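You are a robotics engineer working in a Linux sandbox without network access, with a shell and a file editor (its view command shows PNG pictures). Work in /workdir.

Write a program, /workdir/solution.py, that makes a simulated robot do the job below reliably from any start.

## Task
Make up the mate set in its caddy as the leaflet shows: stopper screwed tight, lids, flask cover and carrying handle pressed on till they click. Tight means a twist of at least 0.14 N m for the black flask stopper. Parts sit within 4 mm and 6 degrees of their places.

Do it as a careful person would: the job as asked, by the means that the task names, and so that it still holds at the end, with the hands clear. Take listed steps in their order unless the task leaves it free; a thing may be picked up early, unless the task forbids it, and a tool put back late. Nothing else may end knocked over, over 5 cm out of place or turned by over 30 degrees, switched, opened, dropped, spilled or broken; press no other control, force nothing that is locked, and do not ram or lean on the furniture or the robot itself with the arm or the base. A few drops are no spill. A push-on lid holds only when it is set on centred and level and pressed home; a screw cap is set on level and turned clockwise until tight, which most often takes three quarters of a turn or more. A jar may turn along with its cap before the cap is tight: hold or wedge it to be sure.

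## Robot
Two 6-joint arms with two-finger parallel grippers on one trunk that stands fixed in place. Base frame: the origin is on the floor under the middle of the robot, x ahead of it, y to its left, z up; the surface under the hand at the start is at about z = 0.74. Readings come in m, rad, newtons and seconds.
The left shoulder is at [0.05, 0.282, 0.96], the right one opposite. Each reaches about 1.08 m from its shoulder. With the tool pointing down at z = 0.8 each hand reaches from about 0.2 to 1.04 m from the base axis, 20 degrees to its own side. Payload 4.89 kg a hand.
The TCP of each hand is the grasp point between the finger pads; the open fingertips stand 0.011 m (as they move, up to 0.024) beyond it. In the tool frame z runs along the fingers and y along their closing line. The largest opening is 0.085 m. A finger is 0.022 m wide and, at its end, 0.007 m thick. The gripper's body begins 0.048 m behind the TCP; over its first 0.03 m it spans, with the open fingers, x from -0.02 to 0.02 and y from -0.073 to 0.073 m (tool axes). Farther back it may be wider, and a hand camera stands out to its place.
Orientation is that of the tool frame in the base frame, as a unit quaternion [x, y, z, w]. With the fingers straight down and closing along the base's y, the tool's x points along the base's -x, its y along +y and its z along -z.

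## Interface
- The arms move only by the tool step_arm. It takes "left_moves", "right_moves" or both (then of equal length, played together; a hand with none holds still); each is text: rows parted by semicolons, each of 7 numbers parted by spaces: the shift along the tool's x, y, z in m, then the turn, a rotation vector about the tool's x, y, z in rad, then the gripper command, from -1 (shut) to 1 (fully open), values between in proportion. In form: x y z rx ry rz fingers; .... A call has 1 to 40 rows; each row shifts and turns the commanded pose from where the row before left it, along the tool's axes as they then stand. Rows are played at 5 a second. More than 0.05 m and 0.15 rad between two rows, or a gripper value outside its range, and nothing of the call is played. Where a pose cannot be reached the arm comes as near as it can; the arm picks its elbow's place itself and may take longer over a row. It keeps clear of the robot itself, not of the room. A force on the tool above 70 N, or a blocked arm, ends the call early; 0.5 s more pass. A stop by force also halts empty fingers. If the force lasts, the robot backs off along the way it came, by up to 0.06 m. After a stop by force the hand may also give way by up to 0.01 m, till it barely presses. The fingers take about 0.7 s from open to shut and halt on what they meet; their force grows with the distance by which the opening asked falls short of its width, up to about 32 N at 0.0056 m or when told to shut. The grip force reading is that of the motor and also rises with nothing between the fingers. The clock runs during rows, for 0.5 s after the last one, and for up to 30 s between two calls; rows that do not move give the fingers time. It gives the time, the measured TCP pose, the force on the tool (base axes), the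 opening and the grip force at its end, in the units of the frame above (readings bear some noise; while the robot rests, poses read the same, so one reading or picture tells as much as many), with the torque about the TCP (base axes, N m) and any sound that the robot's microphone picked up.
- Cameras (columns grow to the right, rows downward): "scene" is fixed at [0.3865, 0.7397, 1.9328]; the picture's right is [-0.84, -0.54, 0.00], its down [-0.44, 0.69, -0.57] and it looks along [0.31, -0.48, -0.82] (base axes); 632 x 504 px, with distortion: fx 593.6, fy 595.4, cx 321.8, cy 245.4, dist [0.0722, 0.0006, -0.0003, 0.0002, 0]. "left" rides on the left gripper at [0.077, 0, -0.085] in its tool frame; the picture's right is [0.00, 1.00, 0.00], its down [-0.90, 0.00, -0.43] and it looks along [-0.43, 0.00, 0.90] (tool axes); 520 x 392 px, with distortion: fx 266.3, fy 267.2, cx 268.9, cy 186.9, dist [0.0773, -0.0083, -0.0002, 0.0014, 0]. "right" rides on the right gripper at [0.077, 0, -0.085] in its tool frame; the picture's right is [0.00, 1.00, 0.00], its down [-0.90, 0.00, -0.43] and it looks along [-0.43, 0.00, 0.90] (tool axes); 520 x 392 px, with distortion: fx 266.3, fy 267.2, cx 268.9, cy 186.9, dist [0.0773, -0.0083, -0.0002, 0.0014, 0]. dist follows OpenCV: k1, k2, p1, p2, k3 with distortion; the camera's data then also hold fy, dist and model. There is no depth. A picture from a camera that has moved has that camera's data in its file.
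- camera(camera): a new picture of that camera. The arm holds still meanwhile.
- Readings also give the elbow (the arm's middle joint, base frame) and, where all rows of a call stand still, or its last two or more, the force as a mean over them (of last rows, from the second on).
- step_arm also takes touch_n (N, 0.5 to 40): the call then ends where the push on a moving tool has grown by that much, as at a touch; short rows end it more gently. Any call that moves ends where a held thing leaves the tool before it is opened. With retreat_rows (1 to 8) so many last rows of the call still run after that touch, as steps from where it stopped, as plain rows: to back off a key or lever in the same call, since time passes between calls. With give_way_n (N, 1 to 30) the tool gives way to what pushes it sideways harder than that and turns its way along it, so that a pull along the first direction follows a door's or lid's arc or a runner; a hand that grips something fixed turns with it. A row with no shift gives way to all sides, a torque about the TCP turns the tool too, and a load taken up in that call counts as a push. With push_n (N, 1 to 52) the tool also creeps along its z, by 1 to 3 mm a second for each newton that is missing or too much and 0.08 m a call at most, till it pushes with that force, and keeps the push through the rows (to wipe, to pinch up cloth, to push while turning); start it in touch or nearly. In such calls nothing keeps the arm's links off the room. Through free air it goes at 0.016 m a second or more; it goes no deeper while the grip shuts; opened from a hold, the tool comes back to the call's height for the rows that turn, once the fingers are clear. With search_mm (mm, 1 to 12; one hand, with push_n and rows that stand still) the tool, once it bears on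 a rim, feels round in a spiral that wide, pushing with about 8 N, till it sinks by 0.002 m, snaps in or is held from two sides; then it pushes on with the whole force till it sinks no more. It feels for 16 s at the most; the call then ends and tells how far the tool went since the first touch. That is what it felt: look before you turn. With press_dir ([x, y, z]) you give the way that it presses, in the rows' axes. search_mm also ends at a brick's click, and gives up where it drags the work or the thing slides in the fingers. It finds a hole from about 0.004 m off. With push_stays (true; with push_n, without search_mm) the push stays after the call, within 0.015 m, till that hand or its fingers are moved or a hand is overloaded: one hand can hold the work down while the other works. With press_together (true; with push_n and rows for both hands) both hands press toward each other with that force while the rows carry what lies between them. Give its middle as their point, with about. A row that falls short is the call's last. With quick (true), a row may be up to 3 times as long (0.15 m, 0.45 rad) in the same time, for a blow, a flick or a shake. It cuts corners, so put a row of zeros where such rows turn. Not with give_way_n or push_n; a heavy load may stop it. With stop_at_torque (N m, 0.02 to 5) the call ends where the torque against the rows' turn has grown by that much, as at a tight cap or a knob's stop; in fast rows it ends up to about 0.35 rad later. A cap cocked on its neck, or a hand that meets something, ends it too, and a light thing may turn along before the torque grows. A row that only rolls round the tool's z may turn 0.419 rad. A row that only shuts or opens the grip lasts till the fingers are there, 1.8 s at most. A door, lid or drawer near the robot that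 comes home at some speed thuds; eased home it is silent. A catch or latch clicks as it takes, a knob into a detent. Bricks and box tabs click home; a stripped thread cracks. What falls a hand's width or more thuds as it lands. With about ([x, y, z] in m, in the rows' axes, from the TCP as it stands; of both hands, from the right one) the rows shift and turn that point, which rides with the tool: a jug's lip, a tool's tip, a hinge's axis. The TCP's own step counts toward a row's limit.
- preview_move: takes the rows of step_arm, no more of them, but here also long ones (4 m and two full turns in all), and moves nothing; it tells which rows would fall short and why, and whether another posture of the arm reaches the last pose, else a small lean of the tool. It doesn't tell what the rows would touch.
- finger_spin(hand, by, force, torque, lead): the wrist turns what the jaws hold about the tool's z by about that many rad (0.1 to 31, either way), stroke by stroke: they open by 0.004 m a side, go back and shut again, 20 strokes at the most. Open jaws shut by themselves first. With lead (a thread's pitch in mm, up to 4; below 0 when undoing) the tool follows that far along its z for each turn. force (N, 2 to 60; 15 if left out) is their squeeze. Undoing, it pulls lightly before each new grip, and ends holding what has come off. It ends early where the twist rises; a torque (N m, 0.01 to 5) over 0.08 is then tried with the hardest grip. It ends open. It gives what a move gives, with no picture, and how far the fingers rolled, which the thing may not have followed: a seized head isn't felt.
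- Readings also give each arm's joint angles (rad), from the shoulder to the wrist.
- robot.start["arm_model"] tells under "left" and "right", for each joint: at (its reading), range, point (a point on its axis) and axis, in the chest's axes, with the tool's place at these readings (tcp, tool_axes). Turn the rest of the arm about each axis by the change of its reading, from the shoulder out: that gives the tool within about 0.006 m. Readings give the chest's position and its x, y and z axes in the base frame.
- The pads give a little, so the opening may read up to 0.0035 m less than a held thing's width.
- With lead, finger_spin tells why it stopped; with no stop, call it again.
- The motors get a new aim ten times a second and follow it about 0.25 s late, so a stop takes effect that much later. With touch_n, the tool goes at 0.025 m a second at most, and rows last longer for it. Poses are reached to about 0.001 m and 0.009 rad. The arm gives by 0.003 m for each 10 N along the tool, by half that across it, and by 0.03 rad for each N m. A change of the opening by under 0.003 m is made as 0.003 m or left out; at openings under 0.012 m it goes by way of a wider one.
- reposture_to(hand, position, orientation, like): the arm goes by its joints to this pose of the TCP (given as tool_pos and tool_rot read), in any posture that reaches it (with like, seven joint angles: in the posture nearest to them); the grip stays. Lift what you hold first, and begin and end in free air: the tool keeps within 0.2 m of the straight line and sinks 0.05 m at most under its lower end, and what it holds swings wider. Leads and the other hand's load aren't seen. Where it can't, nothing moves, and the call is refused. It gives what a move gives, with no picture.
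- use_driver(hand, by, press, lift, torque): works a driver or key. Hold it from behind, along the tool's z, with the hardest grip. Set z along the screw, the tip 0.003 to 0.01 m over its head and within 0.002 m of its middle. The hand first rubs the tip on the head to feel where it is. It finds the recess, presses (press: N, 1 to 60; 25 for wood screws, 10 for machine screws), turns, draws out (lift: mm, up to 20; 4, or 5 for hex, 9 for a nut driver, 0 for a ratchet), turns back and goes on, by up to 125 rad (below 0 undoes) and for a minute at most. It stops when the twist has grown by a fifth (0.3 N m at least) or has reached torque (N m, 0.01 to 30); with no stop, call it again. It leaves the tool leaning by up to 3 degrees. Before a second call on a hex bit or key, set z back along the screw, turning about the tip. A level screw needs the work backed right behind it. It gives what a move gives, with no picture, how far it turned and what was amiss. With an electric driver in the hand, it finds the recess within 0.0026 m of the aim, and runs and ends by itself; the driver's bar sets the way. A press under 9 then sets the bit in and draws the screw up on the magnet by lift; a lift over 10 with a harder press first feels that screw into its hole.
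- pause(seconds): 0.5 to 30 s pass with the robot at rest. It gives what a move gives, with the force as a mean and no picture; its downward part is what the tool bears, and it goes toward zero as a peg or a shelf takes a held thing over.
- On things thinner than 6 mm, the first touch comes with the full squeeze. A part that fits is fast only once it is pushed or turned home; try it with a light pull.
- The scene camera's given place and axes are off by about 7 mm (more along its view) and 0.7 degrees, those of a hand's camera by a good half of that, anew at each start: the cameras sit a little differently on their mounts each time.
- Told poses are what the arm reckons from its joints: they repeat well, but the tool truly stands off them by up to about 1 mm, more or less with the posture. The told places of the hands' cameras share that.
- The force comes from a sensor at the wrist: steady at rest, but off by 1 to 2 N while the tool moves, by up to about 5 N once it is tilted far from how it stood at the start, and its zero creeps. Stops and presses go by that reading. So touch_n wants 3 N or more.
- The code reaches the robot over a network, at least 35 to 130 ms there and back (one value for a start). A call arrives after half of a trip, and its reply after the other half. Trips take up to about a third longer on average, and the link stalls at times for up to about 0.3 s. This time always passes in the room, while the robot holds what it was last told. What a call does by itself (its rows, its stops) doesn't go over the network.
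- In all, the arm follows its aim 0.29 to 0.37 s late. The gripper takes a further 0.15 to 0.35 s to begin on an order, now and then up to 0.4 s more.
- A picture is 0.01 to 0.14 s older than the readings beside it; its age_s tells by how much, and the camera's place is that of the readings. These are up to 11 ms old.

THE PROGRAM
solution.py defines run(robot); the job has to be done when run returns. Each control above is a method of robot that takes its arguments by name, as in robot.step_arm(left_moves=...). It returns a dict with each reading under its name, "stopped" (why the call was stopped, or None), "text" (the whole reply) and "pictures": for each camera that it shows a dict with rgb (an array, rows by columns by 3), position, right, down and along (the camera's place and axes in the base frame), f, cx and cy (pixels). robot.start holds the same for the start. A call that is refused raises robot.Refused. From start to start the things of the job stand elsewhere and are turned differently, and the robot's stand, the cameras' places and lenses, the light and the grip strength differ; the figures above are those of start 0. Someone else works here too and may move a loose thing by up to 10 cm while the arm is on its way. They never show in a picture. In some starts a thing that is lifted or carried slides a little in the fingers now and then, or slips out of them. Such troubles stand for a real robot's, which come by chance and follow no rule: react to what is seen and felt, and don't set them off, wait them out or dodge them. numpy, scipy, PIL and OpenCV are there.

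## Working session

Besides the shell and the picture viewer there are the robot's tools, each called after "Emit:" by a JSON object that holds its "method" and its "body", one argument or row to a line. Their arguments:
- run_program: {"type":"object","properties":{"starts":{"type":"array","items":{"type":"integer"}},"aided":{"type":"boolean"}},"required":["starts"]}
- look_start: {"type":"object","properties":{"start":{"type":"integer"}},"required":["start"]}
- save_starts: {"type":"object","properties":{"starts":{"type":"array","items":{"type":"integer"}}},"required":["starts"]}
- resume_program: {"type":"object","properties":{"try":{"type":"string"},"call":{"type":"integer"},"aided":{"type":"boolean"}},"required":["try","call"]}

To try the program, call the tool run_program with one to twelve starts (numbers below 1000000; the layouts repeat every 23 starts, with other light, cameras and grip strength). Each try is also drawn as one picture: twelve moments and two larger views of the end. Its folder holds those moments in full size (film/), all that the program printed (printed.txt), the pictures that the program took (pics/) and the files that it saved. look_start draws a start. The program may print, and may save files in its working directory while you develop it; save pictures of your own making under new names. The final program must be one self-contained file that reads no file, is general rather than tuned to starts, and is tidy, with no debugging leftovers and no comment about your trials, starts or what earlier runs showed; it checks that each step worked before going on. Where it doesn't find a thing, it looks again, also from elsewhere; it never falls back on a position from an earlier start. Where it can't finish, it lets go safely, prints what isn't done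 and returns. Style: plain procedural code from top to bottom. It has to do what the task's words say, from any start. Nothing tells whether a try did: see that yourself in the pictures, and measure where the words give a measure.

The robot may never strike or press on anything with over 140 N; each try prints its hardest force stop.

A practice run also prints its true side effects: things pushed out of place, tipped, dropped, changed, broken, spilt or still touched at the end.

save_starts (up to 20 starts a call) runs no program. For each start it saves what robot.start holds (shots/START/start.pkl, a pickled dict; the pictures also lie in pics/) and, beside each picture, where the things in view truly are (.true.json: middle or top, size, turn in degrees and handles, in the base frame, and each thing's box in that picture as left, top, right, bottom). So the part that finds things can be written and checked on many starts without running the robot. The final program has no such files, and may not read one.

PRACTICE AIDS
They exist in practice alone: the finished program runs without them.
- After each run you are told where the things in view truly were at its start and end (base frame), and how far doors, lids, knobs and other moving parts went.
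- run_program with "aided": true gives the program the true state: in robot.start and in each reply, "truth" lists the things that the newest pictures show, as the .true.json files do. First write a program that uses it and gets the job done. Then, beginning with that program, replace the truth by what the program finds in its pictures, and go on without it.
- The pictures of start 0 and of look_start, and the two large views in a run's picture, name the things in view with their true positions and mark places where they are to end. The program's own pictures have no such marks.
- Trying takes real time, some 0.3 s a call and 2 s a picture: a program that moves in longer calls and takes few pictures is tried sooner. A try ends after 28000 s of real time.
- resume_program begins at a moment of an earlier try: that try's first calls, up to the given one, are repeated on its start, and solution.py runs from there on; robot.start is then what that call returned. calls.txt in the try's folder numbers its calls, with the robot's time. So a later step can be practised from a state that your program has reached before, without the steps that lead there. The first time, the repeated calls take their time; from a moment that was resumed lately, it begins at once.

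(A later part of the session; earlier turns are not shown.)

```bash
cd /workdir/dev; cat p4_arm.py p5_see.py
```

```text
# ---------------------------------------------------------------- the arms: what they reach and what they would touch

UPPER_ARM, FOREARM, SIDESTEP, WRIST, HAND = 0.425, 0.392, 0.134, 0.1, 0.242
LOWEST = np.array([-2.9, -1.6, 0.22, -1.1, 0.45, -2.92])
HIGHEST = np.array([2.9, 1.9, 2.7, 4.7, 2.7, 2.92])
WIDEST = 0.085
CAMERA = pose([0.077, 0, -0.085]) @ turn(-Y * 0.445) @ turn(Z * np.pi / 2)
HANDS = ('left', 'right')

arms = {}       # hand: its pose, opening, forces, camera mount and what it holds
world = {}      # name: pose of every thing that is known to rest somewhere
lost = {}       # name: where a part was when it slipped or went missing


def other(hand):
    return HANDS[hand == 'left']


def dot(a, b):
    return (a * b).sum(-1)


def facing(at, yaw, lean=0.0):
    """The tool pose with the fingers down, leaning the way that the camera looks."""
    return pose(at) @ turn(Z * yaw) @ turn(Y * (np.pi - lean))


def arm_plane(bearing):
    ahead = np.stack([np.cos(bearing), np.sin(bearing), np.zeros_like(bearing)], -1)
    return ahead, np.cross(Z, ahead)


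def joints(hand, poses):
    """The joint angles for a stack of tool poses."""
    side, along = arms[hand]['side'], poses[..., :3, 2]
    wrist = poses[..., :3, 3] - along * HAND - arms[hand]['base']
    out = np.maximum(np.hypot(wrist[..., 0], wrist[..., 1]), SIDESTEP)
    bearing = np.arctan2(wrist[..., 1], wrist[..., 0]) + side * np.arcsin(SIDESTEP / out)
    ahead, left = arm_plane(bearing)
    link = np.cross(along, left)
    link /= np.linalg.norm(link, axis=-1, keepdims=True) + 1e-12
    u, v = dot(wrist - link * WRIST, ahead), (wrist - link * WRIST)[..., 2]
    elbow = np.arccos(np.clip((u * u + v * v - UPPER_ARM ** 2 - FOREARM ** 2) / (2 * UPPER_ARM * FOREARM), -1, 1))
    shoulder = np.arctan2(u, v) - np.arctan2(FOREARM * np.sin(elbow), UPPER_ARM + FOREARM * np.cos(elbow))
    pitch = shoulder + elbow + np.arctan2(link[..., 2], dot(link, ahead))
    yaw = np.arccos(np.clip(-side * dot(along, left), -1, 1))
    roll = -side * np.arctan2(dot(poses[..., :3, 1], link), -dot(poses[..., :3, 0], link))
    return np.stack([-side * bearing, shoulder, elbow, pitch, yaw, roll], -1)


def reaches(hand, poses, slack=0):
    """Whether the arm takes those poses within its joints' ranges, with its wrist clear of the robot's body."""
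    q = joints(hand, poses)
    out = UPPER_ARM * np.sin(q[..., 1]) + FOREARM * np.sin(q[..., 1] + q[..., 2])
    return ((q > LOWEST - slack) & (q < HIGHEST + slack)).all(-1) & (out > 0.215 - 0.1 * slack)


def skeleton(hand, q):
    """For a stack of joint angles: the corners of the arm from the shoulder to the wrist, and the tool poses."""
    side, base = arms[hand]['side'], arms[hand]['base']
    ahead, left = arm_plane(-side * q[:, 0])
    shoulder, elbow, pitch, yaw, roll = (q[:, k, None] for k in range(1, 6))
    inward = -side * left * SIDESTEP
    bend = base + UPPER_ARM * (np.sin(shoulder) * ahead + np.cos(shoulder) * Z)
    end = bend + FOREARM * (np.sin(shoulder + elbow) * ahead + np.cos(shoulder + elbow) * Z)
    link = np.cos(pitch - shoulder - elbow) * ahead + np.sin(pitch - shoulder - elbow) * Z
    wrist = end + inward + link * WRIST
    along = np.sin(yaw) * np.cross(left, link) - side * np.cos(yaw) * left
    x = -np.cos(roll) * link + side * np.sin(roll) * np.cross(along, link)
    poses = np.tile(np.eye(4), (len(q), 1, 1))
    poses[:, :3] = np.stack([x, np.cross(along, x), along, wrist + along * HAND], -1)
    corners = [base + inward, bend + inward, bend, end, end + inward * 0.05, end + inward - link * 0.025, wrist,
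               wrist - along * 0.025, wrist + along * 0.09]
    return np.stack(corners, 1), poses


def fingertip(width):
    """How far the fingertips stand beyond the TCP."""
    return np.sqrt(0.0575 ** 2 - (width / 2 - 0.0057) ** 2) - 0.033


def gripper_balls(width):
    """Balls (x, y, z, radius) that cover the gripper and its camera."""
    tip, half = fingertip(width) / MM, width / 2 / MM
    finger = [(x, half + 3.5, tip - z, 3.5) for x in (-7.5, -2.5, 2.5, 7.5) for z in (3.5, 9, 15)]
    finger += [(x, half + y, tip, 0) for x in (-11, 11) for y in (0, 7)]
    finger += [(x, half + 7, tip - z, 7) for x in (-6, 6) for z in (16, 24, 32, 40)]
    for x in (-9, 9):
        finger += [(x, half + y, tip - 49, 12) for y in (9, 20)]
        finger += [(x, 13 + (half - 5.5) * k, -77 + (tip + 33) * k, 11) for k in (0.3, 0.65)]
        finger += [(x, 62 + (half - 37) * k, -88 + (tip + 37) * k, 14) for k in (0, 0.35, 0.7)]
    finger += [(x, 24, -84, 21) for x in (-12, 12)]
    finger += [(-45, 7, -z, 15.5) for z in (93, 113)]
    body = [(0, 0, -z, 43) for z in (106, 125, 145)] + [(83, 0, -97, 26), (52, 0, -118, 20)]
    return np.vstack([finger, np.array(finger) * [1, -1, 1, 1], body]) * MM


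def arm_balls(hand, poses, width, load):
    """Middles (pose, ball, 3) and radii of the balls that cover an arm, its gripper and the points of its load."""
    corners = skeleton(hand, joints(hand, poses))[0]
    links = [corners[:, k, None] + (corners[:, k + 1] - corners[:, k])[:, None] * np.linspace(0, 1, count)[:, None]
             for k, count in enumerate((8, 3, 13, 1, 6, 5, 1, 5))]
    balls = gripper_balls(width)
    if load is not None:
        balls = np.vstack([balls, np.c_[load, np.zeros(len(load))]])
    middles = np.concatenate(links + [balls[:, :3] @ poses[:, :3, :3].transpose(0, 2, 1) + poses[:, None, :3, 3]], 1)
    return middles, np.r_[np.full(11, 0.07), np.full(14, 0.065), np.full(17, 0.042), balls[:, 3]]


def load_of(hand):
    """Points on what the hand holds, in the tool's axes."""
    arm = arms[hand]
    return apply(arm['hold'], MODELS[arm['held']]['hull'][::3]) if arm['held'] else None


def gap_to_things(middles, radii, things):
    """The least distance, up to 0.04 m, of each set of balls from the things (name: pose)."""
    points, sizes = middles.reshape(-1, 3), np.tile(radii, len(middles))
    gaps = np.full(len(points), 0.04)
    for name, T in things.items():
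        m = MODELS[name]
        low, high = apply(T, m['hull']).min(0) - 0.04, apply(T, m['hull']).max(0) + 0.04
        near = np.flatnonzero((points[:, 2] - sizes < high[2]) & (points[:, 1] + sizes > low[1]))
        near = near[((points[near] + sizes[near, None] > low) & (points[near] - sizes[near, None] < high)).all(1)]
        if len(near):
            gaps[near] = np.minimum(gaps[near], distance(m, apply(inverse(T), points[near])) - sizes[near])
    return gaps.reshape(len(middles), -1).min(1)


def gap_to_arm(middles, radii, hand, at, width):
    """The least distance, up to 0.06 m, of each set of balls from an arm whose tool stands at that pose.

    The upper arms are given a wider berth.
    """
    gaps = np.full(len(middles), 0.06)
    theirs, sizes = arm_balls(hand, at[None], width, load_of(hand))
    radii, sizes = (values + 0.025 * (values >= 0.07) for values in (radii, sizes))
    for middle, size in zip(theirs[0], sizes):
        if size > 0.006 and np.abs(middles[..., 1] - middle[1]).min() < 0.2:
            gaps = np.minimum(gaps, (np.linalg.norm(middles - middle, axis=2) - radii - size).min(1))
    return gaps


def clearance(hand, poses, width, load=None, things=None, slack=0):
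    """The least distance of the arm from the things, or from the room and the other arm; -1 where it cannot reach."""
    gaps = np.full(len(poses), -1.0)
    within = np.flatnonzero(reaches(hand, poses, slack))
    if len(within):
        middles, radii = arm_balls(hand, poses[within], width, load)
        gaps[within] = gap_to_things(middles, radii, world if things is None else things)
        if things is None:
            partner = arms[other(hand)]
            apart = gap_to_arm(middles, radii, other(hand), partner['at'], partner['width'])
            gaps[within] = np.minimum(gaps[within], apart - 0.01)
    return gaps


# ---------------------------------------------------------------- moving

def note_readings(reply, hands):
    for hand in hands:
        arm = arms[hand]
        arm['told'] = pose(reply[hand + '_tool_pos'], Rotation.from_quat(reply[hand + '_tool_rot']).as_matrix())
        arm['at'] = pose(arm['offset']) @ arm['told']
        arm['width'] = min(reply[hand + '_gripper_width'], WIDEST)
        arm['force'], arm['twist'] = np.array(reply[hand + '_force']), reply[hand + '_moment'][2]
        arm['clicked'] = arm['clicked'] or any(sound in str(reply.get('heard')) for sound in ('snap', 'click'))
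    return reply


def play(robot, hand, steps, **options):
    """Plays steps (shift and turn in the tool's axes) with the fingers as they were last told.

    Where the arm followed, its pose is reckoned from the steps, so that the noise of the readings does not add up.
    """
    arm = arms[hand]
    for first in range(0, len(steps), 40):
        rows, aim = steps[first:first + 40], functools.reduce(np.matmul, map(nudge, steps[first:first + 40]), arm['at'])
        text = '; '.join(' '.join('%.6f' % v for v in [*row, arm['grip']]) for row in rows)
        reply = note_readings(robot.step_arm(**{hand + '_moves': text}, **options), [hand])
        if arm['held'] and (arm['width'] < 0.003 or 'left the tool' in str(reply['stopped'])):
            raise Trouble('the %s slipped out of the fingers' % arm['held'])
        if reply['stopped']:
            break
        if 'push_n' not in options and (np.abs(difference(aim, arm['at'])) < [0.002] * 3 + [0.02] * 3).all():
            arm['at'] = aim
    return reply


def steps_along(poses):
    return [difference(A, B) for A, B in zip(poses, poses[1:])]


def straight(A, B, step=0.04):
    """Poses on the straight way from A to B."""
    six = difference(A, B)
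    count = int(max(np.linalg.norm(six[:3]) / step, np.linalg.norm(six[3:]) / 0.12)) + 1
    return np.array([A @ nudge(six * k) for k in np.linspace(0, 1, count + 1)])


def sweep(hand, A, B, step):
    """Poses on the way from A to B on which every joint turns evenly."""
    first, last = joints(hand, np.array([A, B]))
    for count in range(1, 200):
        poses = skeleton(hand, np.linspace(first, last, count + 1))[1]
        shifts = np.linalg.norm(np.diff(poses[:, :3, 3], axis=0), axis=1)
        turns = np.arccos(np.clip(((poses[1:, :3, :3] * poses[:-1, :3, :3]).sum((1, 2)) - 1) / 2, -1, 1))
        if shifts.max() < step and turns.max() < step * 3:
            break
    return poses


def raised(hand, T, height):
    """The pose straight above T, drawn in towards the shoulder where the arm is too short for that."""
    T = pose(Z * max(height - T[2, 3], 0)) @ T
    inward = unit((arms[hand]['base'] - T[:3, 3]) * [1, 1, 0])
    for _ in range(30):
        if joints(hand, T)[2] < LOWEST[2]:
            T = pose(inward * 0.01) @ T
    return T


def route(hand, goal, margin=0.02):
    """The corners of the lowest free way to the goal: up, across and down; and whether it is narrow. Or None.

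    An empty hand that has far to go passes over the tallest of the loose things, wherever they may stand by now.
    """
    start, load = arms[hand]['at'], load_of(hand)
    gaps = functools.partial(clearance, hand, width=arms[hand]['width'], load=load, slack=0.045)
    ends = np.minimum(gaps(np.array([start, goal])) - 0.002, margin)
    aloft = 0.94 if load is None and np.linalg.norm((goal - start)[:2, 3]) > 0.05 else 0
    for needed in (margin, 0.008, 0):
        for height in np.arange(max(min(start[2, 3], goal[2, 3]), aloft), 1.3, 0.03):
            up, down = raised(hand, start, height), raised(hand, goal, height)
            legs = (straight(start, up, 0.01), sweep(hand, up, down, 0.02), straight(down, goal, 0.01))
            if all(gaps(legs[k]).min() >= least for k, least in ((1, needed), (0, min(ends[0], needed)), (2, min(ends[1], needed)))):
                return start, up, down, goal, min(needed, *ends) < 0.008


def travel(robot, hand, goal):
    """Goes to the goal round everything that is known."""
    corners = route(hand, goal)
    if not corners:
        raise Trouble('there is no free way for the %s hand' % hand)
    start, up, down, goal, narrow = corners
    step = 0.035 if arms[hand]['held'] else 0.047
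    rise, rests = (0.02, 2) if narrow else (step, 1)
    way = np.concatenate([straight(start, up, rise), [up] * rests, sweep(hand, up, down, step), [down] * rests,
                          straight(down, goal, rise), [goal]])
    reply = play(robot, hand, steps_along(way))
    if reply['stopped'] or np.linalg.norm(arms[hand]['at'][:3, 3] - goal[:3, 3]) > 0.01:
        raise Trouble('the %s hand did not arrive: %s' % (hand, reply['stopped']))


def glide(robot, hand, goal, step=0.03, **options):
    """Goes straight to the goal; tells why it stopped short, if it did."""
    return play(robot, hand, steps_along(straight(arms[hand]['at'], goal, step)), **options)['stopped']


def set_fingers(robot, hand, width):
    arms[hand]['grip'] = float(np.clip(2 * width / WIDEST - 1, -1, 1))
    play(robot, hand, [np.zeros(6)] * 2)


# ---------------------------------------------------------------- pictures

def make_view(hand, picture):
    """A picture with everything that is needed to draw the models into it."""
    u, _, v = np.linalg.svd(np.column_stack([picture['right'], picture['down'], picture['along']]))
    view = dict(hand=hand, focus=np.array([picture['f'], picture['fy']]), middle=np.array([picture['cx'], picture['cy']]),
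                bend=picture['dist'], image=cv2.GaussianBlur(picture['rgb'].astype(np.float32), (0, 0), 0.6))
    view = taken_from(view, pose(picture['position'], u @ v) @ inverse(CAMERA))
    view['glare'] = view['image'][..., 0] > 244
    view['image'] *= 160 / table_colour(view)
    return view


def taken_from(view, tool):
    """The view with its hand and load at that tool pose, and with balls for its fingers and for the other arm."""
    arm, partner = arms[view['hand']], other(view['hand'])
    own = gripper_balls(arm['width'])
    own = own[own[:, 3] < 0.015]
    middles, radii = arm_balls(partner, arms[partner]['at'][None], arms[partner]['width'], None)
    ahead = apply(inverse(tool @ CAMERA), middles[0])
    theirs = np.c_[middles[0], radii * 0.9][(ahead[:, 2] > 0.08) & (ahead[:, 2] > 0.6 * np.abs(ahead[:, :2]).max(1))]
    return dict(view, tool=tool, width=arm['width'], balls=np.vstack([np.c_[apply(tool, own[:, :3]), own[:, 3]], theirs]),
                loads={a['held']: (tool if a is arm else a['at']) @ a['hold'] for a in arms.values() if a['held']})


def table_colour(view):
    """The colour in which the table top shows; it is the white balance of the picture."""
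    points = table_grid(0.012)
    points = points[(points[:, 0] < 1.02) & (np.abs(points[:, 1] - 0.08) < 0.42)] + Z * world['table'][2, 3]
    samples = value_at(view['image'], pixels(view, apply(inverse(camera_of(view)), points[in_sight(view, points, {})])))
    samples = samples[(np.abs(samples / (samples[:, 1:2] + 1) - [1, 1, 0.95]) < 0.11).all(1) & (samples[:, 1] > 60)]
    if len(samples) > 40:
        arms[view['hand']]['white'] = np.median(samples, axis=0)
    return arms[view['hand']]['white']


def table_grid(step):
    return np.stack(np.meshgrid(np.arange(0.61, 1.17, step), np.arange(-0.62, 0.8, step), 0), -1).reshape(-1, 3)


def camera_of(view):
    return view['tool'] @ arms[view['hand']]['camera']


def pixels(view, points):
    """Where points, given in the camera's axes, lie in the picture."""
    depth = np.maximum(points[..., 2], 0.01)
    x, y = points[..., 0] / depth, points[..., 1] / depth
    r = np.minimum(x * x + y * y, 3)
    k1, k2, p1, p2 = view['bend'][:4]
    gain = 1 + r * (k1 + k2 * r) + 2 * (p1 * y + p2 * x)
    return np.stack([x * gain + p2 * r, y * gain + p1 * r], -1) * view['focus'] + view['middle']


def in_frame(view, spots):
    height, width = view['image'].shape[:2]
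    return (spots[..., 0] > 4) & (spots[..., 1] > 4) & (spots[..., 0] < width - 5) & (spots[..., 1] < height - 20)


def in_sight(view, points, things):
    """Which points of the room the view shows, with the fingers and the things (name: pose) in the way."""
    camera = camera_of(view)
    eye, local = camera[:3, 3], apply(inverse(camera), points)
    seen = in_frame(view, pixels(view, local)) & (local[:, 2] > 0.03)
    which = np.flatnonzero(seen)
    if not len(which):
        return seen
    far = np.linalg.norm(points[which] - eye, axis=1, keepdims=True)
    rays = (points[which] - eye) / far

    def passes(middles, radii):
        ahead = rays @ (middles - eye).T
        along = np.minimum(np.maximum(ahead, 0), far)
        return along * (along - 2 * ahead) < radii ** 2 - dot(middles - eye, middles - eye)

    free = ~passes(view['balls'][:, :3], view['balls'][:, 3] + 0.0015).any(1)
    solid = [(MODELS[name], T) for name, T in things.items() if 'kind' in MODELS[name]]
    close = passes(np.array([apply(T, m['centre']) for m, T in solid]).reshape(-1, 3), np.array([m['reach'] for m, _ in solid]))
    for k in np.flatnonzero(close.any(0)):
        near, back = np.flatnonzero(free & close[:, k]), inverse(solid[k][1])
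        free[near] = ~hidden(solid[k][0], apply(back, points[which[near]]), apply(back, eye), -0.0003)
    seen[which] = free
    return seen


def edge_marks(view, m, T, things):
    """The visible edge points of a model: where they are in the room and the picture, and the edges' normals there."""
    camera = camera_of(view)
    points, ways, real = outline(m, apply(inverse(T), camera[:3, 3]))
    if things is not None:
        real &= in_sight(view, apply(T, points), things)
    points, ways = points[real], ways[real]
    local = apply(inverse(camera) @ T, points)
    spots = pixels(view, local)
    ahead = pixels(view, apply(inverse(camera) @ T, points + ways * 1e-4)) - spots
    length = np.linalg.norm(ahead, axis=1)
    keep = length * local[:, 2] / view['focus'][0] > 0.25e-4
    return apply(T, points[keep]), spots[keep], ahead[keep, ::-1] * [1, -1] / length[keep, None]


def nearest_edges(view, spots, normals, span, wire=False):
    """How far along its normal each spot lies from an edge of the picture, and how clear that edge is (0 to 1).

    The outline of steel wire shows best in its hue.
    """
    if not len(spots):
        return np.zeros(0), np.zeros(0)
    image = np.dstack([view['image'], shades(view)[..., COLOURS.index('steel')] * np.float32(0.6)]) if wire else view['image']
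    ticks = np.arange(-span - 1, span + 1.01, 0.5)
    across = spots[:, None] + normals[:, None] * ticks[:, None]
    profile = 0
    for shift in (-1.5, 0, 1.5):
        grid = (across + normals[:, None, ::-1] * [-shift, shift]).astype(np.float32)
        profile = profile + cv2.remap(image, grid, None, cv2.INTER_LINEAR, borderMode=cv2.BORDER_REPLICATE) / 3
    slope = np.linalg.norm(profile[:, 2:] - profile[:, :-2], axis=2)
    before, here, after = slope[:, :-2], slope[:, 1:-1], slope[:, 2:]
    merit = ((here >= after) & (here > before)) * np.sqrt(here) * np.exp(-0.5 * (ticks[2:-2] / span) ** 2)
    best = np.arange(len(spots)), merit.argmax(1)
    a, b, c = before[best], here[best], after[best]
    offsets = ticks[2:-2][best[1]] + np.clip(0.25 * (a - c) / np.minimum(a - 2 * b + c, -1e-6), -0.25, 0.25)
    return offsets, (merit[best] > 0) * b * b / (b * b + 100)


def pads_model(width):
    """The edges of the finger pads, which stand at known places in every picture of a hand."""
    tip, half, edges = fingertip(width) / MM, width / 2 / MM, []
    for s in BOTH:
        edges += [line([x, s * (half + y), tip - 35], [x, s * (half + y), tip - 6], 3)
                  for x, y in ((11.2, 1.5), (11.2, 6.6), (-10.5, -0.1))]
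        edges.append(line([11.2, s * (half + 2.3), tip - 38.5], [11.2, s * (half + 6), tip - 38.5], 1))
        edges.append(line([-5, s * half, tip - 1.4], [5, s * half, tip - 1.4], 2))
    return model(edges=edges)


def fit(views, priors, spans, mounts=(), pivot=None):
    """Moves things till their edges meet those of the pictures, and returns their poses.

    priors gives for each name a pose and by how much it may be off: three shifts and three turns, about its middle
    or in the axes of the pivot. The camera mounts of the hands in mounts are corrected along with them.
    """
    names = list(priors) + list(mounts)
    frames = {name: pose(apply(T, MODELS[name]['centre'])) if pivot is None else pivot for name, (T, _) in priors.items()}
    stiffness = np.concatenate([priors[name][1] for name in priors] + [MOUNT_PLAY] * len(mounts)) ** -2.0
    state = np.concatenate([np.zeros(6)] * len(priors) + [difference(CAMERA, arms[hand]['camera']) for hand in mounts]).reshape(-1, 6)

    def poses():
        return {name: F @ nudge(state[k]) @ inverse(F) @ priors[name][0] for k, (name, F) in enumerate(frames.items())}

    for span in spans:
        rows, misses, weights, now = [], [], [], poses()
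        for view in views:
            camera, calibrating = camera_of(view), view['hand'] in mounts
            marks = {name: edge_marks(view, MODELS[name], T, {**world, **view['loads'], **now}) for name, T in now.items()}
            if calibrating:
                marks['pads'] = edge_marks(view, pads_model(view['width']), view['tool'], None)
            for name, (points, spots, normals) in marks.items():
                offsets, clear = nearest_edges(view, spots, normals, span, name in WIRY)
                local = apply(inverse(camera), points)
                pull = np.c_[normals, -dot(normals, local[:, :2]) / local[:, 2]] * view['focus'][0] / local[:, 2:]
                row = np.zeros((len(points), len(names), 6))
                if name in frames:
                    own = pull @ camera[:3, :3].T @ frames[name][:3, :3]
                    row[:, names.index(name)] = np.c_[own, np.cross(apply(inverse(frames[name]), points) - state[names.index(name), :3], own)]
                if calibrating:
                    row[:, names.index(view['hand'])] = -np.c_[pull, np.cross(local, pull)]
                rows.append(row.reshape(len(points), 6 * len(names)))
                misses.append(offsets)
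                weights.append(clear)
        rows, misses, weights = np.vstack(rows), np.concatenate(misses), np.concatenate(weights)
        step = np.zeros(state.size)
        for width in (1, 0.6, 0.4, 0.3, 0.3):
            weighted = rows.T * weights / (1 + ((misses - rows @ step) / (span * width)) ** 2) ** 2
            step = np.linalg.solve(weighted @ rows + np.diag(stiffness), weighted @ misses - stiffness * state.ravel())
        state += step.reshape(-1, 6)
        for hand in mounts:
            arms[hand]['camera'] = CAMERA @ nudge(state[names.index(hand)])
    return poses()


PALETTE = [   # as in COLOURS: log brightness, log red / green and log blue / green against the table, and their play
    (-0.05, 0.0, 0.0, 0.25, 0.022, 0.025), (-0.05, 0.22, -0.29, 0.25, 0.05, 0.055), (-0.8, 0.44, -0.33, 0.38, 0.08, 0.14),
    (-0.85, -0.2, 0.29, 0.3, 0.1, 0.1), (-0.6, -0.26, -0.52, 0.4, 0.1, 0.17), (-0.5, 0.95, -0.08, 0.5, 0.2, 0.14),
    (-0.3, 0.29, -1.15, 0.2, 0.06, 0.35), (0.33, 0.05, 0.02, 0.15, 0.04, 0.04), (-1.0, 0.08, 0.0, 0.38, 0.05, 0.05),
    (-0.25, 0.14, -0.12, 0.3, 0.06, 0.09), (-1.4, 0.3, -0.12, 0.3, 0.09, 0.07)]
MOUNT_PLAY = np.array([0.005, 0.005, 0.005, 0.012, 0.012, 0.012])
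FLAT = np.array([0.02, 0.02, 0.0003, 0.001, 0.001, 0.2])
FREE = np.array([0.01, 0.01, 0.01, 0.3, 0.3, 0.3])


def value_at(chart, spots):
    spots = np.rint(spots).astype(int)
    return chart[np.clip(spots[..., 1], 0, chart.shape[0] - 1), np.clip(spots[..., 0], 0, chart.shape[1] - 1)]


def as_bytes(layers):
    return np.dstack([np.clip(layer * 255 + 0.5, 1, 255).astype(np.uint8) for layer in layers])


def shades(view):
    """For each pixel, how well it suits each of the colours (1 to 255; 0 on the fingers)."""
    if 'shades' not in view:
        r, g, b = np.moveaxis(np.log((view['image'] + 1) / 160), 2, 0)
        warmth = np.where(view['glare'], np.maximum(r - g, 0.8 * (g - b)), r - g)
        features = np.log(view['image'].mean(2) / 160 + 0.01), warmth, b - g
        odds = []
        for shade in PALETTE:
            off = sum(((value - mean) / play) ** 2 for value, mean, play in zip(features, shade[:3], shade[3:]))
            odds.append((1 + off / 4) ** -4 / float(np.sqrt(np.prod(shade[3:]))))
        share = dict(zip(COLOURS, odds / (sum(odds) + 0.002)))
        share['steel'], share['white'] = share['steel'] + share['white'], share['white'] + share['steel'] / 3
        dark, brown, black = share['dark'], share['brown'], share['black']
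        share.update(dark=dark + brown + black, brown=brown + dark, black=black + 0.7 * dark)
        view['shades'] = as_bytes(list(share.values()))
        local = apply(inverse(camera_of(view)), view['balls'][:, :3])
        sizes = view['balls'][:, 3] / np.maximum(local[:, 2], 0.01) * view['focus'][0]
        fingers = np.zeros(r.shape, np.uint8)
        for spot, size in zip(np.rint(pixels(view, local)).astype(int).tolist(), sizes):
            cv2.circle(fingers, spot, int(size * 1.1 + 4), 1, -1)
        view['shades'][fingers > 0] = 0
    return view['shades']


def ridges(view, blur):
    """For eight directions of the normal, how clear an edge there is near each pixel."""
    if ('ridges', blur) not in view:
        gx, gy = (cv2.Sobel(view['image'], cv2.CV_32F, *d) / 8 for d in ((1, 0), (0, 1)))
        xx, xy, yy = (np.einsum('ijk,ijk->ij', a, b) for a, b in ((gx, gx), (gx, gy), (gy, gy)))
        clear, normal = (xx + yy) / (xx + yy + 100), np.arctan2(2 * xy, xx - yy)
        layers = [cv2.GaussianBlur(clear * np.exp(4.3 * (np.cos(normal - float(a)) - 1)), (0, 0), blur) for a in circle(8)]
        view['ridges', blur] = as_bytes([layer * blur / 1.2 for layer in layers])
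    return view['ridges', blur]


def ridge_support(view, spots, normals, blur):
    layer = np.rint(np.arctan2(normals[:, 1], normals[:, 0]) * 8 / np.pi).astype(int) % 8
    chart = ridges(view, blur)
    x, y = (np.clip(np.rint(spots[..., k]).astype(int), 0, chart.shape[1 - k] - 1) for k in (0, 1))
    return chart[y, x, layer] / 255


def find_mount(hand, views):
    """Finds from the finger pads where the camera sits on the hand."""
    arms[hand]['camera'] = CAMERA
    ticks = np.arange(-14, 14.1, 1) * MM
    shifts = np.stack(np.meshgrid(ticks, ticks, ticks[::2]), -1).reshape(-1, 3)
    support = 0
    for view in views:
        points, _, normals = edge_marks(view, pads_model(view['width']), view['tool'], None)
        local = apply(inverse(camera_of(view)), points[::2])
        support = support + ridge_support(view, pixels(view, local - shifts[:, None]), normals[::2], 1.5).mean(1)
    arms[hand]['camera'] = CAMERA @ pose(shifts[support.argmax()])
    fit(views, {}, (3, 2, 2), [hand])
```

```bash
cd /workdir/dev; cat p6_find.py
```

```text
# ---------------------------------------------------------------- finding things

def skin_marks(view, m, T, things):
    """The visible skin points of a model in the room, their colours, and how squarely the camera sees them."""
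    points = apply(T, m['skin'])
    rays = camera_of(view)[:3, 3] - points
    square = dot(m['normals'] @ T[:3, :3].T, rays) / np.linalg.norm(rays, axis=1) - 0.15
    front = np.flatnonzero(square > 0)
    front = front[in_sight(view, points[front], things)]
    return points[front], m['colours'][front], square[front]


def suits(view, points, colours):
    chart, spots = shades(view), np.rint(pixels(view, apply(inverse(camera_of(view)), points))).astype(int)
    match = chart[np.clip(spots[..., 1], 0, chart.shape[0] - 1), np.clip(spots[..., 0], 0, chart.shape[1] - 1), colours] / 255
    return np.where(colours == COLOURS.index('steel'), 0.45 + 0.4 * match, match)


def judge(views, name, T):
    """How well the pictures bear out a thing at that pose.

    Gives the number of its edge points in sight, the share of them that lie on an edge, the share of its skin that
    has the right colour, and the evidence of both together.
    """
    m, edges, matches, weights, ways = MODELS[name], [[]], [[]], [[]], [np.zeros((0, 2))]
    for view in views:
        things = {**world, **view['loads'], name: T}
        _, spots, normals = edge_marks(view, m, T, things)
        apart = np.unique(spots // 3 @ [1, 1000], return_index=True)[1]
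        camera, spots, normals = camera_of(view), spots[apart], normals[apart]
        blur = np.clip(0.25 / np.linalg.norm(apply(T, m['centre']) - camera[:3, 3]), 0.9, 1.6) + 0.5 * (m['kind'] == 'board')
        offsets, clear = nearest_edges(view, spots, normals, 2 if blur < 1.2 else 3, name in WIRY)
        edges.append(clear * np.exp(-0.5 * (offsets / blur) ** 2))
        ways.append(normals @ camera[:2, :2].T)
        points, colours, square = skin_marks(view, m, T, things)
        matches.append(suits(view, points, colours))
        weights.append(square)
    edges, matches, weights, ways = map(np.concatenate, (edges, matches, weights, ways))
    facing_each = (ways @ np.array([compass(a)[:2] for a in circle(12) / 2]).T) ** 4
    return dict(count=len(edges), edges=edges.sum() / (len(edges) + 1), colour=(matches @ weights + 1) / (weights.sum() + 2),
                weakest=((edges @ facing_each + 0.5) / (facing_each.sum(0) + 1)).min(),
                evidence=(edges - 0.35).sum() + 1.5 * (matches - 0.5) @ weights)


def table_edge():
    return world['table'][0, 3]


def ground(points):
    """The height of the table or of the board on it under each point."""
    heights = np.full(points.shape[:-1], world['table'][2, 3])
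    for name in ('left board', 'right board'):
        if name in world:
            local = apply(inverse(world[name]), points)
            heights[(np.abs(local[..., :2]) < MODELS[name]['halves'][0, :2]).all(-1)] = world[name][2, 3]
    return heights


def settle(m, R, point, places):
    """Poses of a model, turned by R, that rest on the ground with that point of the model over each of the places."""
    hull = (m['hull'] - point) @ R[:3, :3].T
    feet = hull[hull[:, 2] < hull[:, 2].min() + 0.012]
    feet = np.vstack([feet[::len(feet) // 40 + 1], feet[feet[:, 2].argmin()]])
    poses = np.tile(R, (len(places), 1, 1))
    poses[:, :3, 3] = places - R[:3, :3] @ point
    poses[:, 2, 3] += (ground(places[:, None] + feet) - places[:, None, 2] - feet[:, 2]).max(1)
    return poses


def around(count, tilt, span=2 * np.pi):
    return [turn(Z * (a - np.pi) * span / 2 / np.pi) @ turn(tilt) for a in circle(count)]


def attitudes(m):
    """The ways in which a thing of this kind may stand or lie."""
    if m['kind'] == 'board':
        return around(18, Z * 0, np.pi / 2)
    if m['kind'] == 'leaflet':
        return around(12, Y * 0.52, np.pi / 3)
    if m['kind'] == 'caddy':
        return around(48, Z * 0)
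    if m['kind'] == 'plate':
        return around(14, Y * np.pi / 2, np.pi) + around(12, Z * 0, np.pi)
    if m['kind'] == 'arch':
        return around(60, X * np.pi / 2)
    lying = around(int(np.clip(m['reach'] / 0.0025, 12, 36)), Y * np.pi / 2)
    if m['size'] < 0.01:
        return lying
    return [np.eye(4), turn(X * np.pi)] + around(5, Y * 0.33) + (around(8, Y * 1.05) if m['reach'] < 0.04 else []) + lying


def likely_places(name, views, count, heights=(0,)):
    """Places at those heights over the table at which several views show a patch of the thing's colour."""
    m, places = MODELS[name], table_grid(0.006)
    if m['kind'] == 'leaflet':
        return [np.array([1.16, y, ground(places[:1])[0] + 0.1]) for y in np.arange(-0.3, 0.45, 0.1)]
    places[:, 2] = ground(places) + min(m['size'], 0.025)
    places = np.vstack([places + Z * height for height in heights])
    votes, voters = np.zeros((2, len(places)))
    for view in views:
        camera = camera_of(view)
        size = m['size'] * view['focus'][0] / (camera[2, 3] - world['table'][2, 3])
        chart = shades(view)[..., COLOURS.index(m['colour'])] / 255
        inner, outer = (cv2.blur(chart, (int(size * k) | 1,) * 2) for k in (1.4, 4))
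        backdrop = cv2.blur(shades(view)[..., :2].sum(2) / 255, (int(size * 4) | 1,) * 2)
        spots = pixels(view, apply(inverse(camera), places))
        seen = in_frame(view, spots) & (value_at(shades(view)[..., 0], spots) > 0)
        votes += seen * value_at((inner - 0.8 * outer) * (0.25 + backdrop), spots)
        voters += seen
    votes /= voters + 1
    for known, T in world.items():
        if known not in (name, 'table') and MODELS[known].get('kind') != 'board':
            which = np.flatnonzero(votes > 0.02)
            votes[which[distance(MODELS[known], apply(inverse(T), places[which])) < 0.01]] = 0
    found = []
    while len(found) < count and votes.max() > 0.02:
        peak = place = places[votes.argmax()]
        for _ in range(4):
            weights = (np.linalg.norm(places - place, axis=1) < 0.8 * min(m['reach'], 0.15)) * (votes > 0.4 * votes.max())
            place = weights @ places / weights.sum()
        found.append(place)
        for spent in (peak, place):
            votes[np.linalg.norm(places - spent, axis=1) < max(0.04, 0.7 * m['reach'])] = 0
    return found


def best_views(views, point, count):
    """The views that show that point, the nearest first."""
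    showing = [view for view in views if in_sight(view, point[None] + Z * 0.02, {})[0]]
    return sorted(showing, key=lambda view: np.linalg.norm(camera_of(view)[:3, 3] - point))[:count]


def patch_of(m):
    """The skin points that have a model's main colour."""
    return m['skin'][m['colours'] == COLOURS.index(m['colour'])]


def rough_poses(name, views, place, turns, aloft=False):
    """Tries the thing in each of the attitudes round a place, on the ground or aloft; the likeliest poses come first."""
    m = MODELS[name]
    patch = patch_of(m)
    anchor = patch.mean(0)
    span = np.clip(0.5 * np.linalg.norm(patch - anchor, axis=1).max(), 0.02, 0.06)
    ticks = np.linspace(-span, span, 2 * int(np.clip(span / 0.0039, 4, 9)) + 1)
    places = place + np.stack(np.meshgrid(ticks, ticks, np.linspace(-0.016, 0.016, 5) if aloft else 0), -1).reshape(-1, 3)
    trials = []
    for R in turns:
        poses = settle(m, R, anchor, places) if not aloft else np.array([pose(at) for at in places]) @ R @ pose(-anchor)
        if m['kind'] == 'board':
            poses[:, 2, 3] = world['table'][2, 3] + 0.011
        T, scores = poses[len(poses) // 2], np.zeros(len(poses))
        shifts = poses[:, None, :3, 3] - T[:3, 3]
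        for view in views:
            points, _, normals = edge_marks(view, m, T, {name: T})
            skip = len(points) // 50 + 1
            spots = pixels(view, apply(inverse(camera_of(view)), points[::skip] + shifts))
            blur = 2 + (span > 0.05) + 2 * (np.linalg.norm(camera_of(view)[:3, 3] - place) < 0.3)
            scores += (ridge_support(view, spots, normals[::skip], int(blur)) - 0.25).sum(1) * skip
            points, colours, square = skin_marks(view, m, T, {name: T})
            skip = len(points) // 40 + 1
            scores += (suits(view, points[::skip] + shifts, colours[::skip]) - 0.5) @ square[::skip] * skip
        trials.append((scores.max(), poses[scores.argmax()]))
    return [T for _, T in sorted(trials, key=lambda trial: -trial[0])]


def odd_poses(name, views, place):
    """Poses in which a thing may lean or stand on others at a place. The handle is found by its bar."""
    if name == 'handle':
        turns = [R for tilt in (-0.5, -0.25, 0, 0.25, 0.5) for R in around(20, Y * tilt, np.pi)]
        bar = fit(views, {'bar': (rough_poses('bar', views, place, turns, True)[0], FREE)}, (6, 3, 2))['bar']
        poses = [bar @ pose(Z * 0.204) @ turn(X * a) @ pose(-Z * 0.204) for a in circle(120)]
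        return sorted(poses, key=lambda T: -judge(views, name, T)['evidence'])[:4]
    count = int(np.clip(MODELS[name]['reach'] / 0.0025, 12, 30))
    turns = [R for tilt in (0.4, 0.8, 1.2, 1.95, 2.35, 2.75) for R in around(count, Y * tilt)]
    return rough_poses(name, views, place, attitudes(MODELS[name]) + turns, True)[:8]


def headroom(name, T):
    """How far each point of a thing stands over the ground."""
    points = apply(T, MODELS[name]['hull'])
    return points[:, 2] - ground(points)


def refine(name, views, T, spans):
    """The pose near T that suits the views best without sinking into the ground."""
    if MODELS[name]['kind'] in ('board', 'caddy', 'leaflet'):
        return fit(views, {name: (T, FLAT)}, spans)[name]
    T = fit(views, {name: (T, FREE)}, spans)[name]
    for _ in range(2):
        depth = world['table'][2, 3] - apply(T, MODELS[name]['hull'])[:, 2].min()
        depth = max(depth, -np.percentile(headroom(name, T), 3))
        if depth > 0.001:
            T = fit(views, {name: (pose(Z * depth) @ T, FREE * [1, 1, 0.001, 1, 1, 1])}, (3, 2))[name]
    return T


def convincing(verdict):
    return verdict['count'] > 12 and verdict['edges'] > 0.4 and verdict['weakest'] > 0.23 and verdict['colour'] > 0.45


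def plausible(name, T):
    """Whether a thing could rest there: on something, and not deep in anything."""
    m = MODELS[name]
    if m['kind'] == 'board':
        return True
    points, lowest = apply(T, m['hull']), np.percentile(headroom(name, T), 1)
    gaps = {known: distance(MODELS[known], apply(inverse(U), points)) for known, U in world.items()
            if known != name and 'kind' in MODELS[known]}
    touches = min([lowest] + [gap.min() for gap in gaps.values()]) < 0.006
    if name in ('stopper', *POURERS):
        gaps.pop(STEPS[name][0], None)
    return lowest > -0.006 and touches and np.min(gaps.get('leaflet', 0)) > -0.006 and not any(
        (gap < -0.002).mean() > 0.4 or (m['size'] > 0.01 and np.median(gap) < 0.001) for gap in gaps.values())


def findings(name, views, poses, spans):
    """Those of the poses that hold up when they are refined, each with its evidence and the verdict on it.

    A slender thing that lies is also tried farther along its axis and the other way round.
    """
    def tried(T):
        T = refine(name, views, T, spans)
        verdict = judge(views, name, T)
        return dict(verdict, evidence=verdict['evidence'] / len(views), pose=T)

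    trials, middle = [tried(T) for T in poses], pose(MODELS[name]['centre'])
    best = max(trials, key=lambda trial: trial['evidence'])['pose']
    if name in SLENDER and best[2, 2] < 0.8:
        trials += [tried(best @ middle @ turn(X * a) @ pose(Z * shift) @ inverse(middle))
                   for a in (0, np.pi) for shift in np.linspace(-0.036, 0.036, 13)]
    return [trial for trial in trials if convincing(trial) and plausible(name, trial['pose'])]


def certain(found):
    return any(finding['weakest'] > 0.55 and finding['edges'] > 0.6 for finding in found)


def sightings(name, views):
    """What a search of the whole table yields: on the ground, and for a thing that was lost also higher up."""
    m, found = MODELS[name], []
    spans = (9, 6, 3, 2) if m['reach'] > 0.1 else (5, 3, 2, 2)
    for heights in [(0,)] + [np.arange(0, 0.22, 0.012)] * (name in lost and name != 'caddy'):
        for place in [] if certain(found) else likely_places(name, views, 5, heights):
            near = best_views(views, place, 4)
            if near and not certain(found):
                poses = odd_poses(name, near, place) if len(heights) > 1 else rough_poses(name, near, place, attitudes(m))[:4]
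                found += findings(name, near, poses, spans)
    return found


def adopt_best(name, found):
    if found:
        world[name] = max(found, key=lambda finding: finding['evidence'])['pose']
    return bool(found)


def search(name, views, guesses=()):
    """Looks for a thing in the views, first at the guesses and then everywhere. Notes its pose if it is found."""
    found = []
    for guess in guesses:
        near = best_views(views, apply(guess, MODELS[name]['centre']), 4)
        found += findings(name, near, [guess], (5, 3, 2, 2)) if near else []
    return adopt_best(name, found + sightings(name, views) if not found or name in lost and not certain(found) else found)
```

```bash
cd /workdir/dev; cat p7_track.py
```

```text
# ---------------------------------------------------------------- keeping track of the room

SURVEYS = [   # for the left hand: x, y, yaw, lean and opening
    [(0.72, 0.33, 0, 0, 0.085), (0.84, 0.33, 0, 0.2, 0.085), (0.80, 0.42, 1.4, 0, 0.06), (0.78, 0.30, -1.57, 0, 0.03),
     (0.72, 0.05, -1.3, 0.1, 0.085), (0.78, 0.20, 2.4, 0, 0.085)],
    [(0.62, 0.45, 0.5, 0, 0.085), (0.80, 0.55, 0.5, 0.2, 0.085), (0.88, 0.40, -0.5, 0.3, 0.06), (0.88, 0.15, 0.6, 0.2, 0.03),
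     (0.80, 0.05, -0.3, 0.2, 0.085), (0.64, 0.10, 0, 0, 0.085), (0.70, 0.30, -2.2, 0, 0.085)]]
RACKS = {'divider 1': ('left board', 10, -75), 'divider 2': ('left board', 55, -75), 'divider 3': ('left board', 100, -75),
         'straw': ('left board', 110, 20), 'brush': ('left board', 110, 80), 'handle': ('right board', 0, -100)}
FIXTURES = ('left board', 'right board', 'leaflet')
LOOSE = ('caddy', 'handle', *DIVIDERS, 'straw', 'brush', 'flask', 'mate', 'green tin', 'red tin', 'green lid', 'red lid',
         'stopper', *POURERS, 'cover')
RESTING = np.array([0.006, 0.006, 0.0005, 0.02, 0.02, 0.05])
STANDING = np.array([0.006, 0.006, 0.0003, 0.0007, 0.0007, 0.05])
FIRM = np.array([0.0004, 0.0002, 0.0004, 0.003, 0.004, 0.003])
SLID = np.array([0.0002, 0.0002, 0.002, 0.003, 0.003, 0.003])
SWUNG = np.array([0.004, 0.0002, 0.002, 0.003, 0.06, 0.003])
WATCHED = np.array([0.003, 0.002, 0.003, 0.04, 0.04, 0.02])
NEAR, FAR = (3, 2, 2), (12, 8, 5, 3, 2)     # how many pixels off an edge is looked for, round by round
OWN_LOOK = [   # what may have become of a load: its slide along the fingers (mm), its play, the spans, and a handicap
    (0, FIRM, NEAR, 0), (2.5, SLID, NEAR, 0.14), (5, SLID, NEAR, 0.14), (8, SLID, NEAR, 0.14), (11, SLID, FAR, 0.16),
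    (0, SWUNG, NEAR, 0.28), (0, SWUNG, FAR, 0.29), (6, SWUNG, FAR, 0.36)]
OTHERS_LOOK = [(0, WATCHED, NEAR, 0), (0, WATCHED, FAR, 0.03), (4, WATCHED, NEAR, 0.05), (8, WATCHED, FAR, 0.08)]

packed = {}     # name: what it is packed on, and its place there
done = set()    # the parts that are home and fast, and the caddy once it stands at its working place


def look(robot, hand):
    """Takes a picture with a hand's camera, whose place also tells the tool's pose more finely than the readings."""
    arm = arms[hand]
    view = arm['view'] = make_view(hand, robot.camera(camera=hand)['pictures'][hand])
    arm['offset'] = 0.7 * arm['offset'] + 0.3 * (view['tool'][:3, 3] - arm['told'][:3, 3])
    arm['at'] = view['tool']
    return view


def park(robot, hand):
    """Takes a hand out of the other's way; with a load it stays over the table."""
    goal = facing([table_edge() + 0.11 if arms[hand]['held'] else 0.5, 0.5 * arms[hand]['side'], 1.1], 0)
    while arms[hand]['held'] and goal[2, 3] < 1.25 and clearance(hand, goal[None], arms[hand]['width'], load_of(hand))[0] < 0.02:
        goal[2, 3] += 0.03
    if np.linalg.norm(arms[hand]['at'][:3, 3] - goal[:3, 3]) > 0.02:
        travel(robot, hand, goal)


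def survey(robot, number):
    """Pictures of the whole table from each hand that is free."""
    views = []
    for hand in HANDS:
        if not arms[hand]['held']:
            park(robot, other(hand))
            for x, y, yaw, lean, width in SURVEYS[number % 2]:
                goal = facing([x, 0.06 + y * arms[hand]['side'], 1.09], yaw * arms[hand]['side'], lean)
                if clearance(hand, goal[None], WIDEST)[0] > 0.01:
                    arms[hand]['grip'] = 2 * width / WIDEST - 1
                    travel(robot, hand, goal)
                    views.append(look(robot, hand))
    return views


def calibrate(views):
    """Corrects the camera mounts and the poses of all things together."""
    poses = {name: levelled(name, T) if name in LOOSE else T for name, T in world.items() if name in LOOSE + FIXTURES[:2]}
    priors = {name: (T, play_of(name, T)) for name, T in poses.items()}
    world.update(fit(views, priors, (5, 3, 2, 2), HANDS))


def play_of(name, T):
    """How far a thing that rests at that pose may be off."""
    return STANDING if name in packed or abs(T[2, 2]) > 1 - 1e-9 else RESTING


def bedded(name, T):
    """The nearest pose in which a thing rests on the ground alone, if it is that near to one; or None."""
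    middle = apply(T, MODELS[name]['centre'])
    x, y, _ = (apply(T, MODELS[name]['hull']) - middle).T
    rises = np.c_[np.ones(len(x)), y, -x]
    change = linprog([1, 0, 0], -rises, headroom(name, T), bounds=[(-0.01, 0.01), (-0.15, 0.15), (-0.15, 0.15)]).x
    if change is not None and np.abs(rises @ change).max() < 0.008:
        return pose(middle + Z * change[0]) @ turn(np.r_[change[1:], 0]) @ pose(-middle) @ T


def levelled(name, T):
    """The pose, made exact if the thing is packed or seems to stand or lie on level ground."""
    m = MODELS[name]
    if name in packed:
        seat = world[packed[name][0]] @ packed[name][1]
        return pose(np.r_[T[:2, 3], seat[2, 3]], seat[:3, :3]) if m['kind'] == 'round' else seat
    up = unit(T[2, :3] * (np.abs(T[2, :3]) > 0.12))
    lying = bedded(name, T) if name in RACKS and abs(up[2]) < 0.5 else None
    if lying is not None:
        return lying
    level = T @ pose(m['centre']) @ swing(up, T[2, :3]) @ pose(-m['centre'])
    points = apply(level, m['hull'])
    under = ground(points[points[:, 2] < points[:, 2].min() + 0.006])
    gap = points[:, 2].min() - under[0]
    return pose(-Z * gap) @ level if abs(up[2]) in (0, 1) and np.ptp(under) == 0 and abs(gap) < 0.006 else T


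def usual_poses(name):
    """Where a thing would be in its rack, and in its seat."""
    places = [(RACKS[name][0], (*RACKS[name][1:], 0))] if name in RACKS else []
    places += [STEPS[name][:2]] if name in STEPS and done else []
    return [world[host] @ pose(np.array(at) * MM) for host, at in places if host in world]


def missing():
    return [name for name in FIXTURES + LOOSE if name not in world and name not in [arm['held'] for arm in arms.values()]]


def find_missing(views, names):
    for name in missing():
        if name in names and search(name, views, usual_poses(name)) and name in LOOSE:
            world[name] = levelled(name, world[name])


def find_table(views):
    """Finds the table's edges, starting from the boards on it. What stands at its ends goes with it."""
    guesses = [world[board][:3, 3] - [0.213, 0.3125 * side, 0.011] for board, side in zip(FIXTURES, BOTH) if board in world]
    if guesses:
        T = pose([*np.mean(guesses, axis=0)[:2], world['table'][2, 3]])
        T = fit(views, {'table': (T, np.array([0.02, 0.02] + [1e-5] * 4))}, (18, 10, 5, 3))['table']
        world['table'] = world['tub and wall'] = world['chain'] = T


def learn_room(robot):
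    """The first survey: finds the cameras' mounts and everything on the table."""
    world['table'] = world['unseen'] = pose([0.6, 0, 0.74])
    for hand in HANDS:
        glide(robot, hand, raised(hand, arms[hand]['at'], 1.09))
    views = []
    for number in range(2):
        views += survey(robot, number)
        for hand in HANDS if number == 0 else ():
            find_mount(hand, [view for view in views if view['hand'] == hand][1:4])
        unseen = world.pop('unseen')
        for names in (FIXTURES + ('caddy',), FIXTURES + LOOSE):
            find_missing(views, names)
            calibrate(views)
        find_table(views)
        dev_report(views)  # DEV
        if not missing():
            return
        world['unseen'] = unseen
    del world['unseen']


def move_in_mind(name, T):
    """Notes a new pose of a thing, and with it that of everything that is packed on it."""
    change, world[name] = T @ inverse(world[name]), T
    for part in [part for part in packed if packed[part][0] == name]:
        move_in_mind(part, change @ world[part])


def fitted(name, views, T, play, spans, pivot=None):
    """The verdict on the pose near T that the views show, with that pose."""
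    T = fit(views, {name: (T, play)}, spans, pivot=pivot)[name]
    verdict = judge(views, name, T)
    return dict(verdict, pose=T, merit=verdict['edges'] + verdict['weakest'])


def borne_out(verdict):
    """Enough for a thing that is expected at that very place, even in shade."""
    return verdict['count'] > 7 and verdict['edges'] > 0.4 and verdict['edges'] + max(verdict['colour'], verdict['weakest'] - 0.2) > 0.88


def confirm(name, views):
    """Corrects a thing's pose from the views; tells whether it is still there. A far fit must beat a near one clearly."""
    T = levelled(name, world[name])
    near, far = (fitted(name, views, T, play_of(name, T), spans) for spans in (NEAR, FAR))
    best = far if far['merit'] > near['merit'] + 0.15 else near
    dev_verdict('far' if best is far else 'near', name, T, best['pose'], best)  # DEV
    if borne_out(best):
        move_in_mind(name, best['pose'])
    return borne_out(best)


def expect(name, views):
    if not confirm(name, views):
        raise Trouble('the %s is not where it should be' % name)


def confirm_load(hand, views):
    """Makes sure of the held thing, and corrects its pose in the fingers if it has slid or swung there."""
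    arm, tool = arms[hand], arms[hand]['at']
    name, cases = arm['held'], OWN_LOOK if views[0]['hand'] == hand else OTHERS_LOOK
    trials = [fitted(name, views, tool @ pose(Z * slide * MM) @ arm['hold'], play, spans, tool) for slide, play, spans, _ in cases]
    k = np.argmax([trial['merit'] - case[3] for trial, case in zip(trials, cases)])
    dev_verdict('load%d' % k, name, tool @ arm['hold'], trials[k]['pose'], trials[k], tool)  # DEV
    if not borne_out(trials[k]):
        raise Trouble('the %s does not sit in the fingers as it was taken' % name)
    if cases[k][1] is not FIRM:
        arm['hold'] = inverse(tool) @ trials[k]['pose']
    dev_held(hand, tool @ arm['hold'])  # DEV
    for view in views:
        view['loads'][name] = tool @ arm['hold']


def look_again(robot, number):
    """A new survey after a mishap: what is no longer where it was is looked for."""
    views = survey(robot, number)
    for name in [name for name in FIXTURES[:2] + LOOSE if name in world]:
        near = best_views(views, apply(world[name], MODELS[name]['centre']), 4)
        if name in packed:
            verdict, laden = judge(near, name, world[name]), name in [host for host, _ in packed.values()]
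            dev_verdict('packed', name, world[name], world[name], verdict)  # DEV
            gone = verdict['edges'] < 0.37 if name in SLENDER else verdict['edges'] < 0.25 and verdict['colour'] < 0.4
            if verdict['count'] > 40 and gone and not laden:
                del packed[name], world[name]
                done.discard(name)
        elif near and not confirm(name, near):
            lost.setdefault(name, apply(world[name], MODELS[name]['centre']))
            before = {part: world.pop(part) for part in [name] + (list(packed) if name == 'caddy' else [])}
            if name in FIXTURES + ('caddy',):
                now = world[name] if search(name, views) else before[name]
                world.update(before)
                move_in_mind(name, now)
    find_missing(views, FIXTURES + LOOSE)
    dev_report(views)  # DEV


def look_round(robot, hand, points, things):
    """Pictures of those points of the room, past the things, from up to three sides."""
    middle, views = (points.min(0) + points.max(0)) / 2, []
    reach = np.linalg.norm(points - middle, axis=1).max()
    tools = np.array([facing(middle, yaw, lean) @ pose(-Z * (back + reach))
                      for yaw in circle(12) for lean in (0, 0.35, 0.7, 1.05) for back in (0.09, 0.2)])
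    set_fingers(robot, hand, WIDEST)
    tools = tools[clearance(hand, tools, WIDEST) > 0.025]
    shares = np.array([in_sight(taken_from(arms[hand]['view'], U), points, things).mean() for U in tools])
    rays = (tools @ CAMERA)[:, :3, 3] - middle
    merits = shares ** 3 * rays[:, 2] / dot(rays, rays) ** 1.5
    rays /= np.linalg.norm(rays, axis=1, keepdims=True)
    while len(views) < 3 and merits.any():
        k = merits.argmax()
        if route(hand, tools[k]):
            travel(robot, hand, tools[k])
            views.append(look(robot, hand))
            merits *= np.minimum(np.linalg.norm(rays - rays[k], axis=1), 0.8)
        merits[k] = 0
    if not views:
        raise Trouble('there is no way to take a close look')
    return views


def close_views(robot, name, points):
    """Pictures of points at which a thing is expected, by the nearer hand."""
    hand = min(HANDS, key=lambda hand: np.linalg.norm(arms[hand]['base'] - points.mean(0)))
    park(robot, other(hand))
    return look_round(robot, hand, points, {known: T for known, T in world.items() if known != name})


def inspect(robot, name):
    """Looks closely at a thing, to tell how it stands or lies. If it is not to be seen there, also where it was lost."""
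    m, found = MODELS[name], []
    if name in world:
        T = world[name]
        views = close_views(robot, name, apply(T, m['hull'][::4]))
        place = apply(T, patch_of(m).mean(0))
        found = findings(name, views, [T] + rough_poses(name, views, place, attitudes(m))[:18], (9, 6, 3, 2, 2))
        if name in lost and not certain(found):
            found += findings(name, views, odd_poses(name, views, place), (9, 6, 3, 2, 2))
    if name in lost and not found:
        world.pop(name, None)
        place = np.r_[lost[name][:2], world['table'][2, 3] + 0.05]
        views = close_views(robot, name, np.array([place + compass(a) * out for a in circle(12) for out in (0.03, 0.08)]))
        found = sightings(name, views)
        log('hunt', [(round(f['evidence']), round(f['edges'] * 100)) for f in found])  # DEV
    if not adopt_best(name, found):
        world.pop(name, None)
        raise Trouble('the %s is not to be seen' % name)
    world[name] = levelled(name, world[name])
    dev_verdict('inspect', name, world[name], world[name], judge(views, name, world[name]))  # DEV
    dev_rest(name)  # DEV
```

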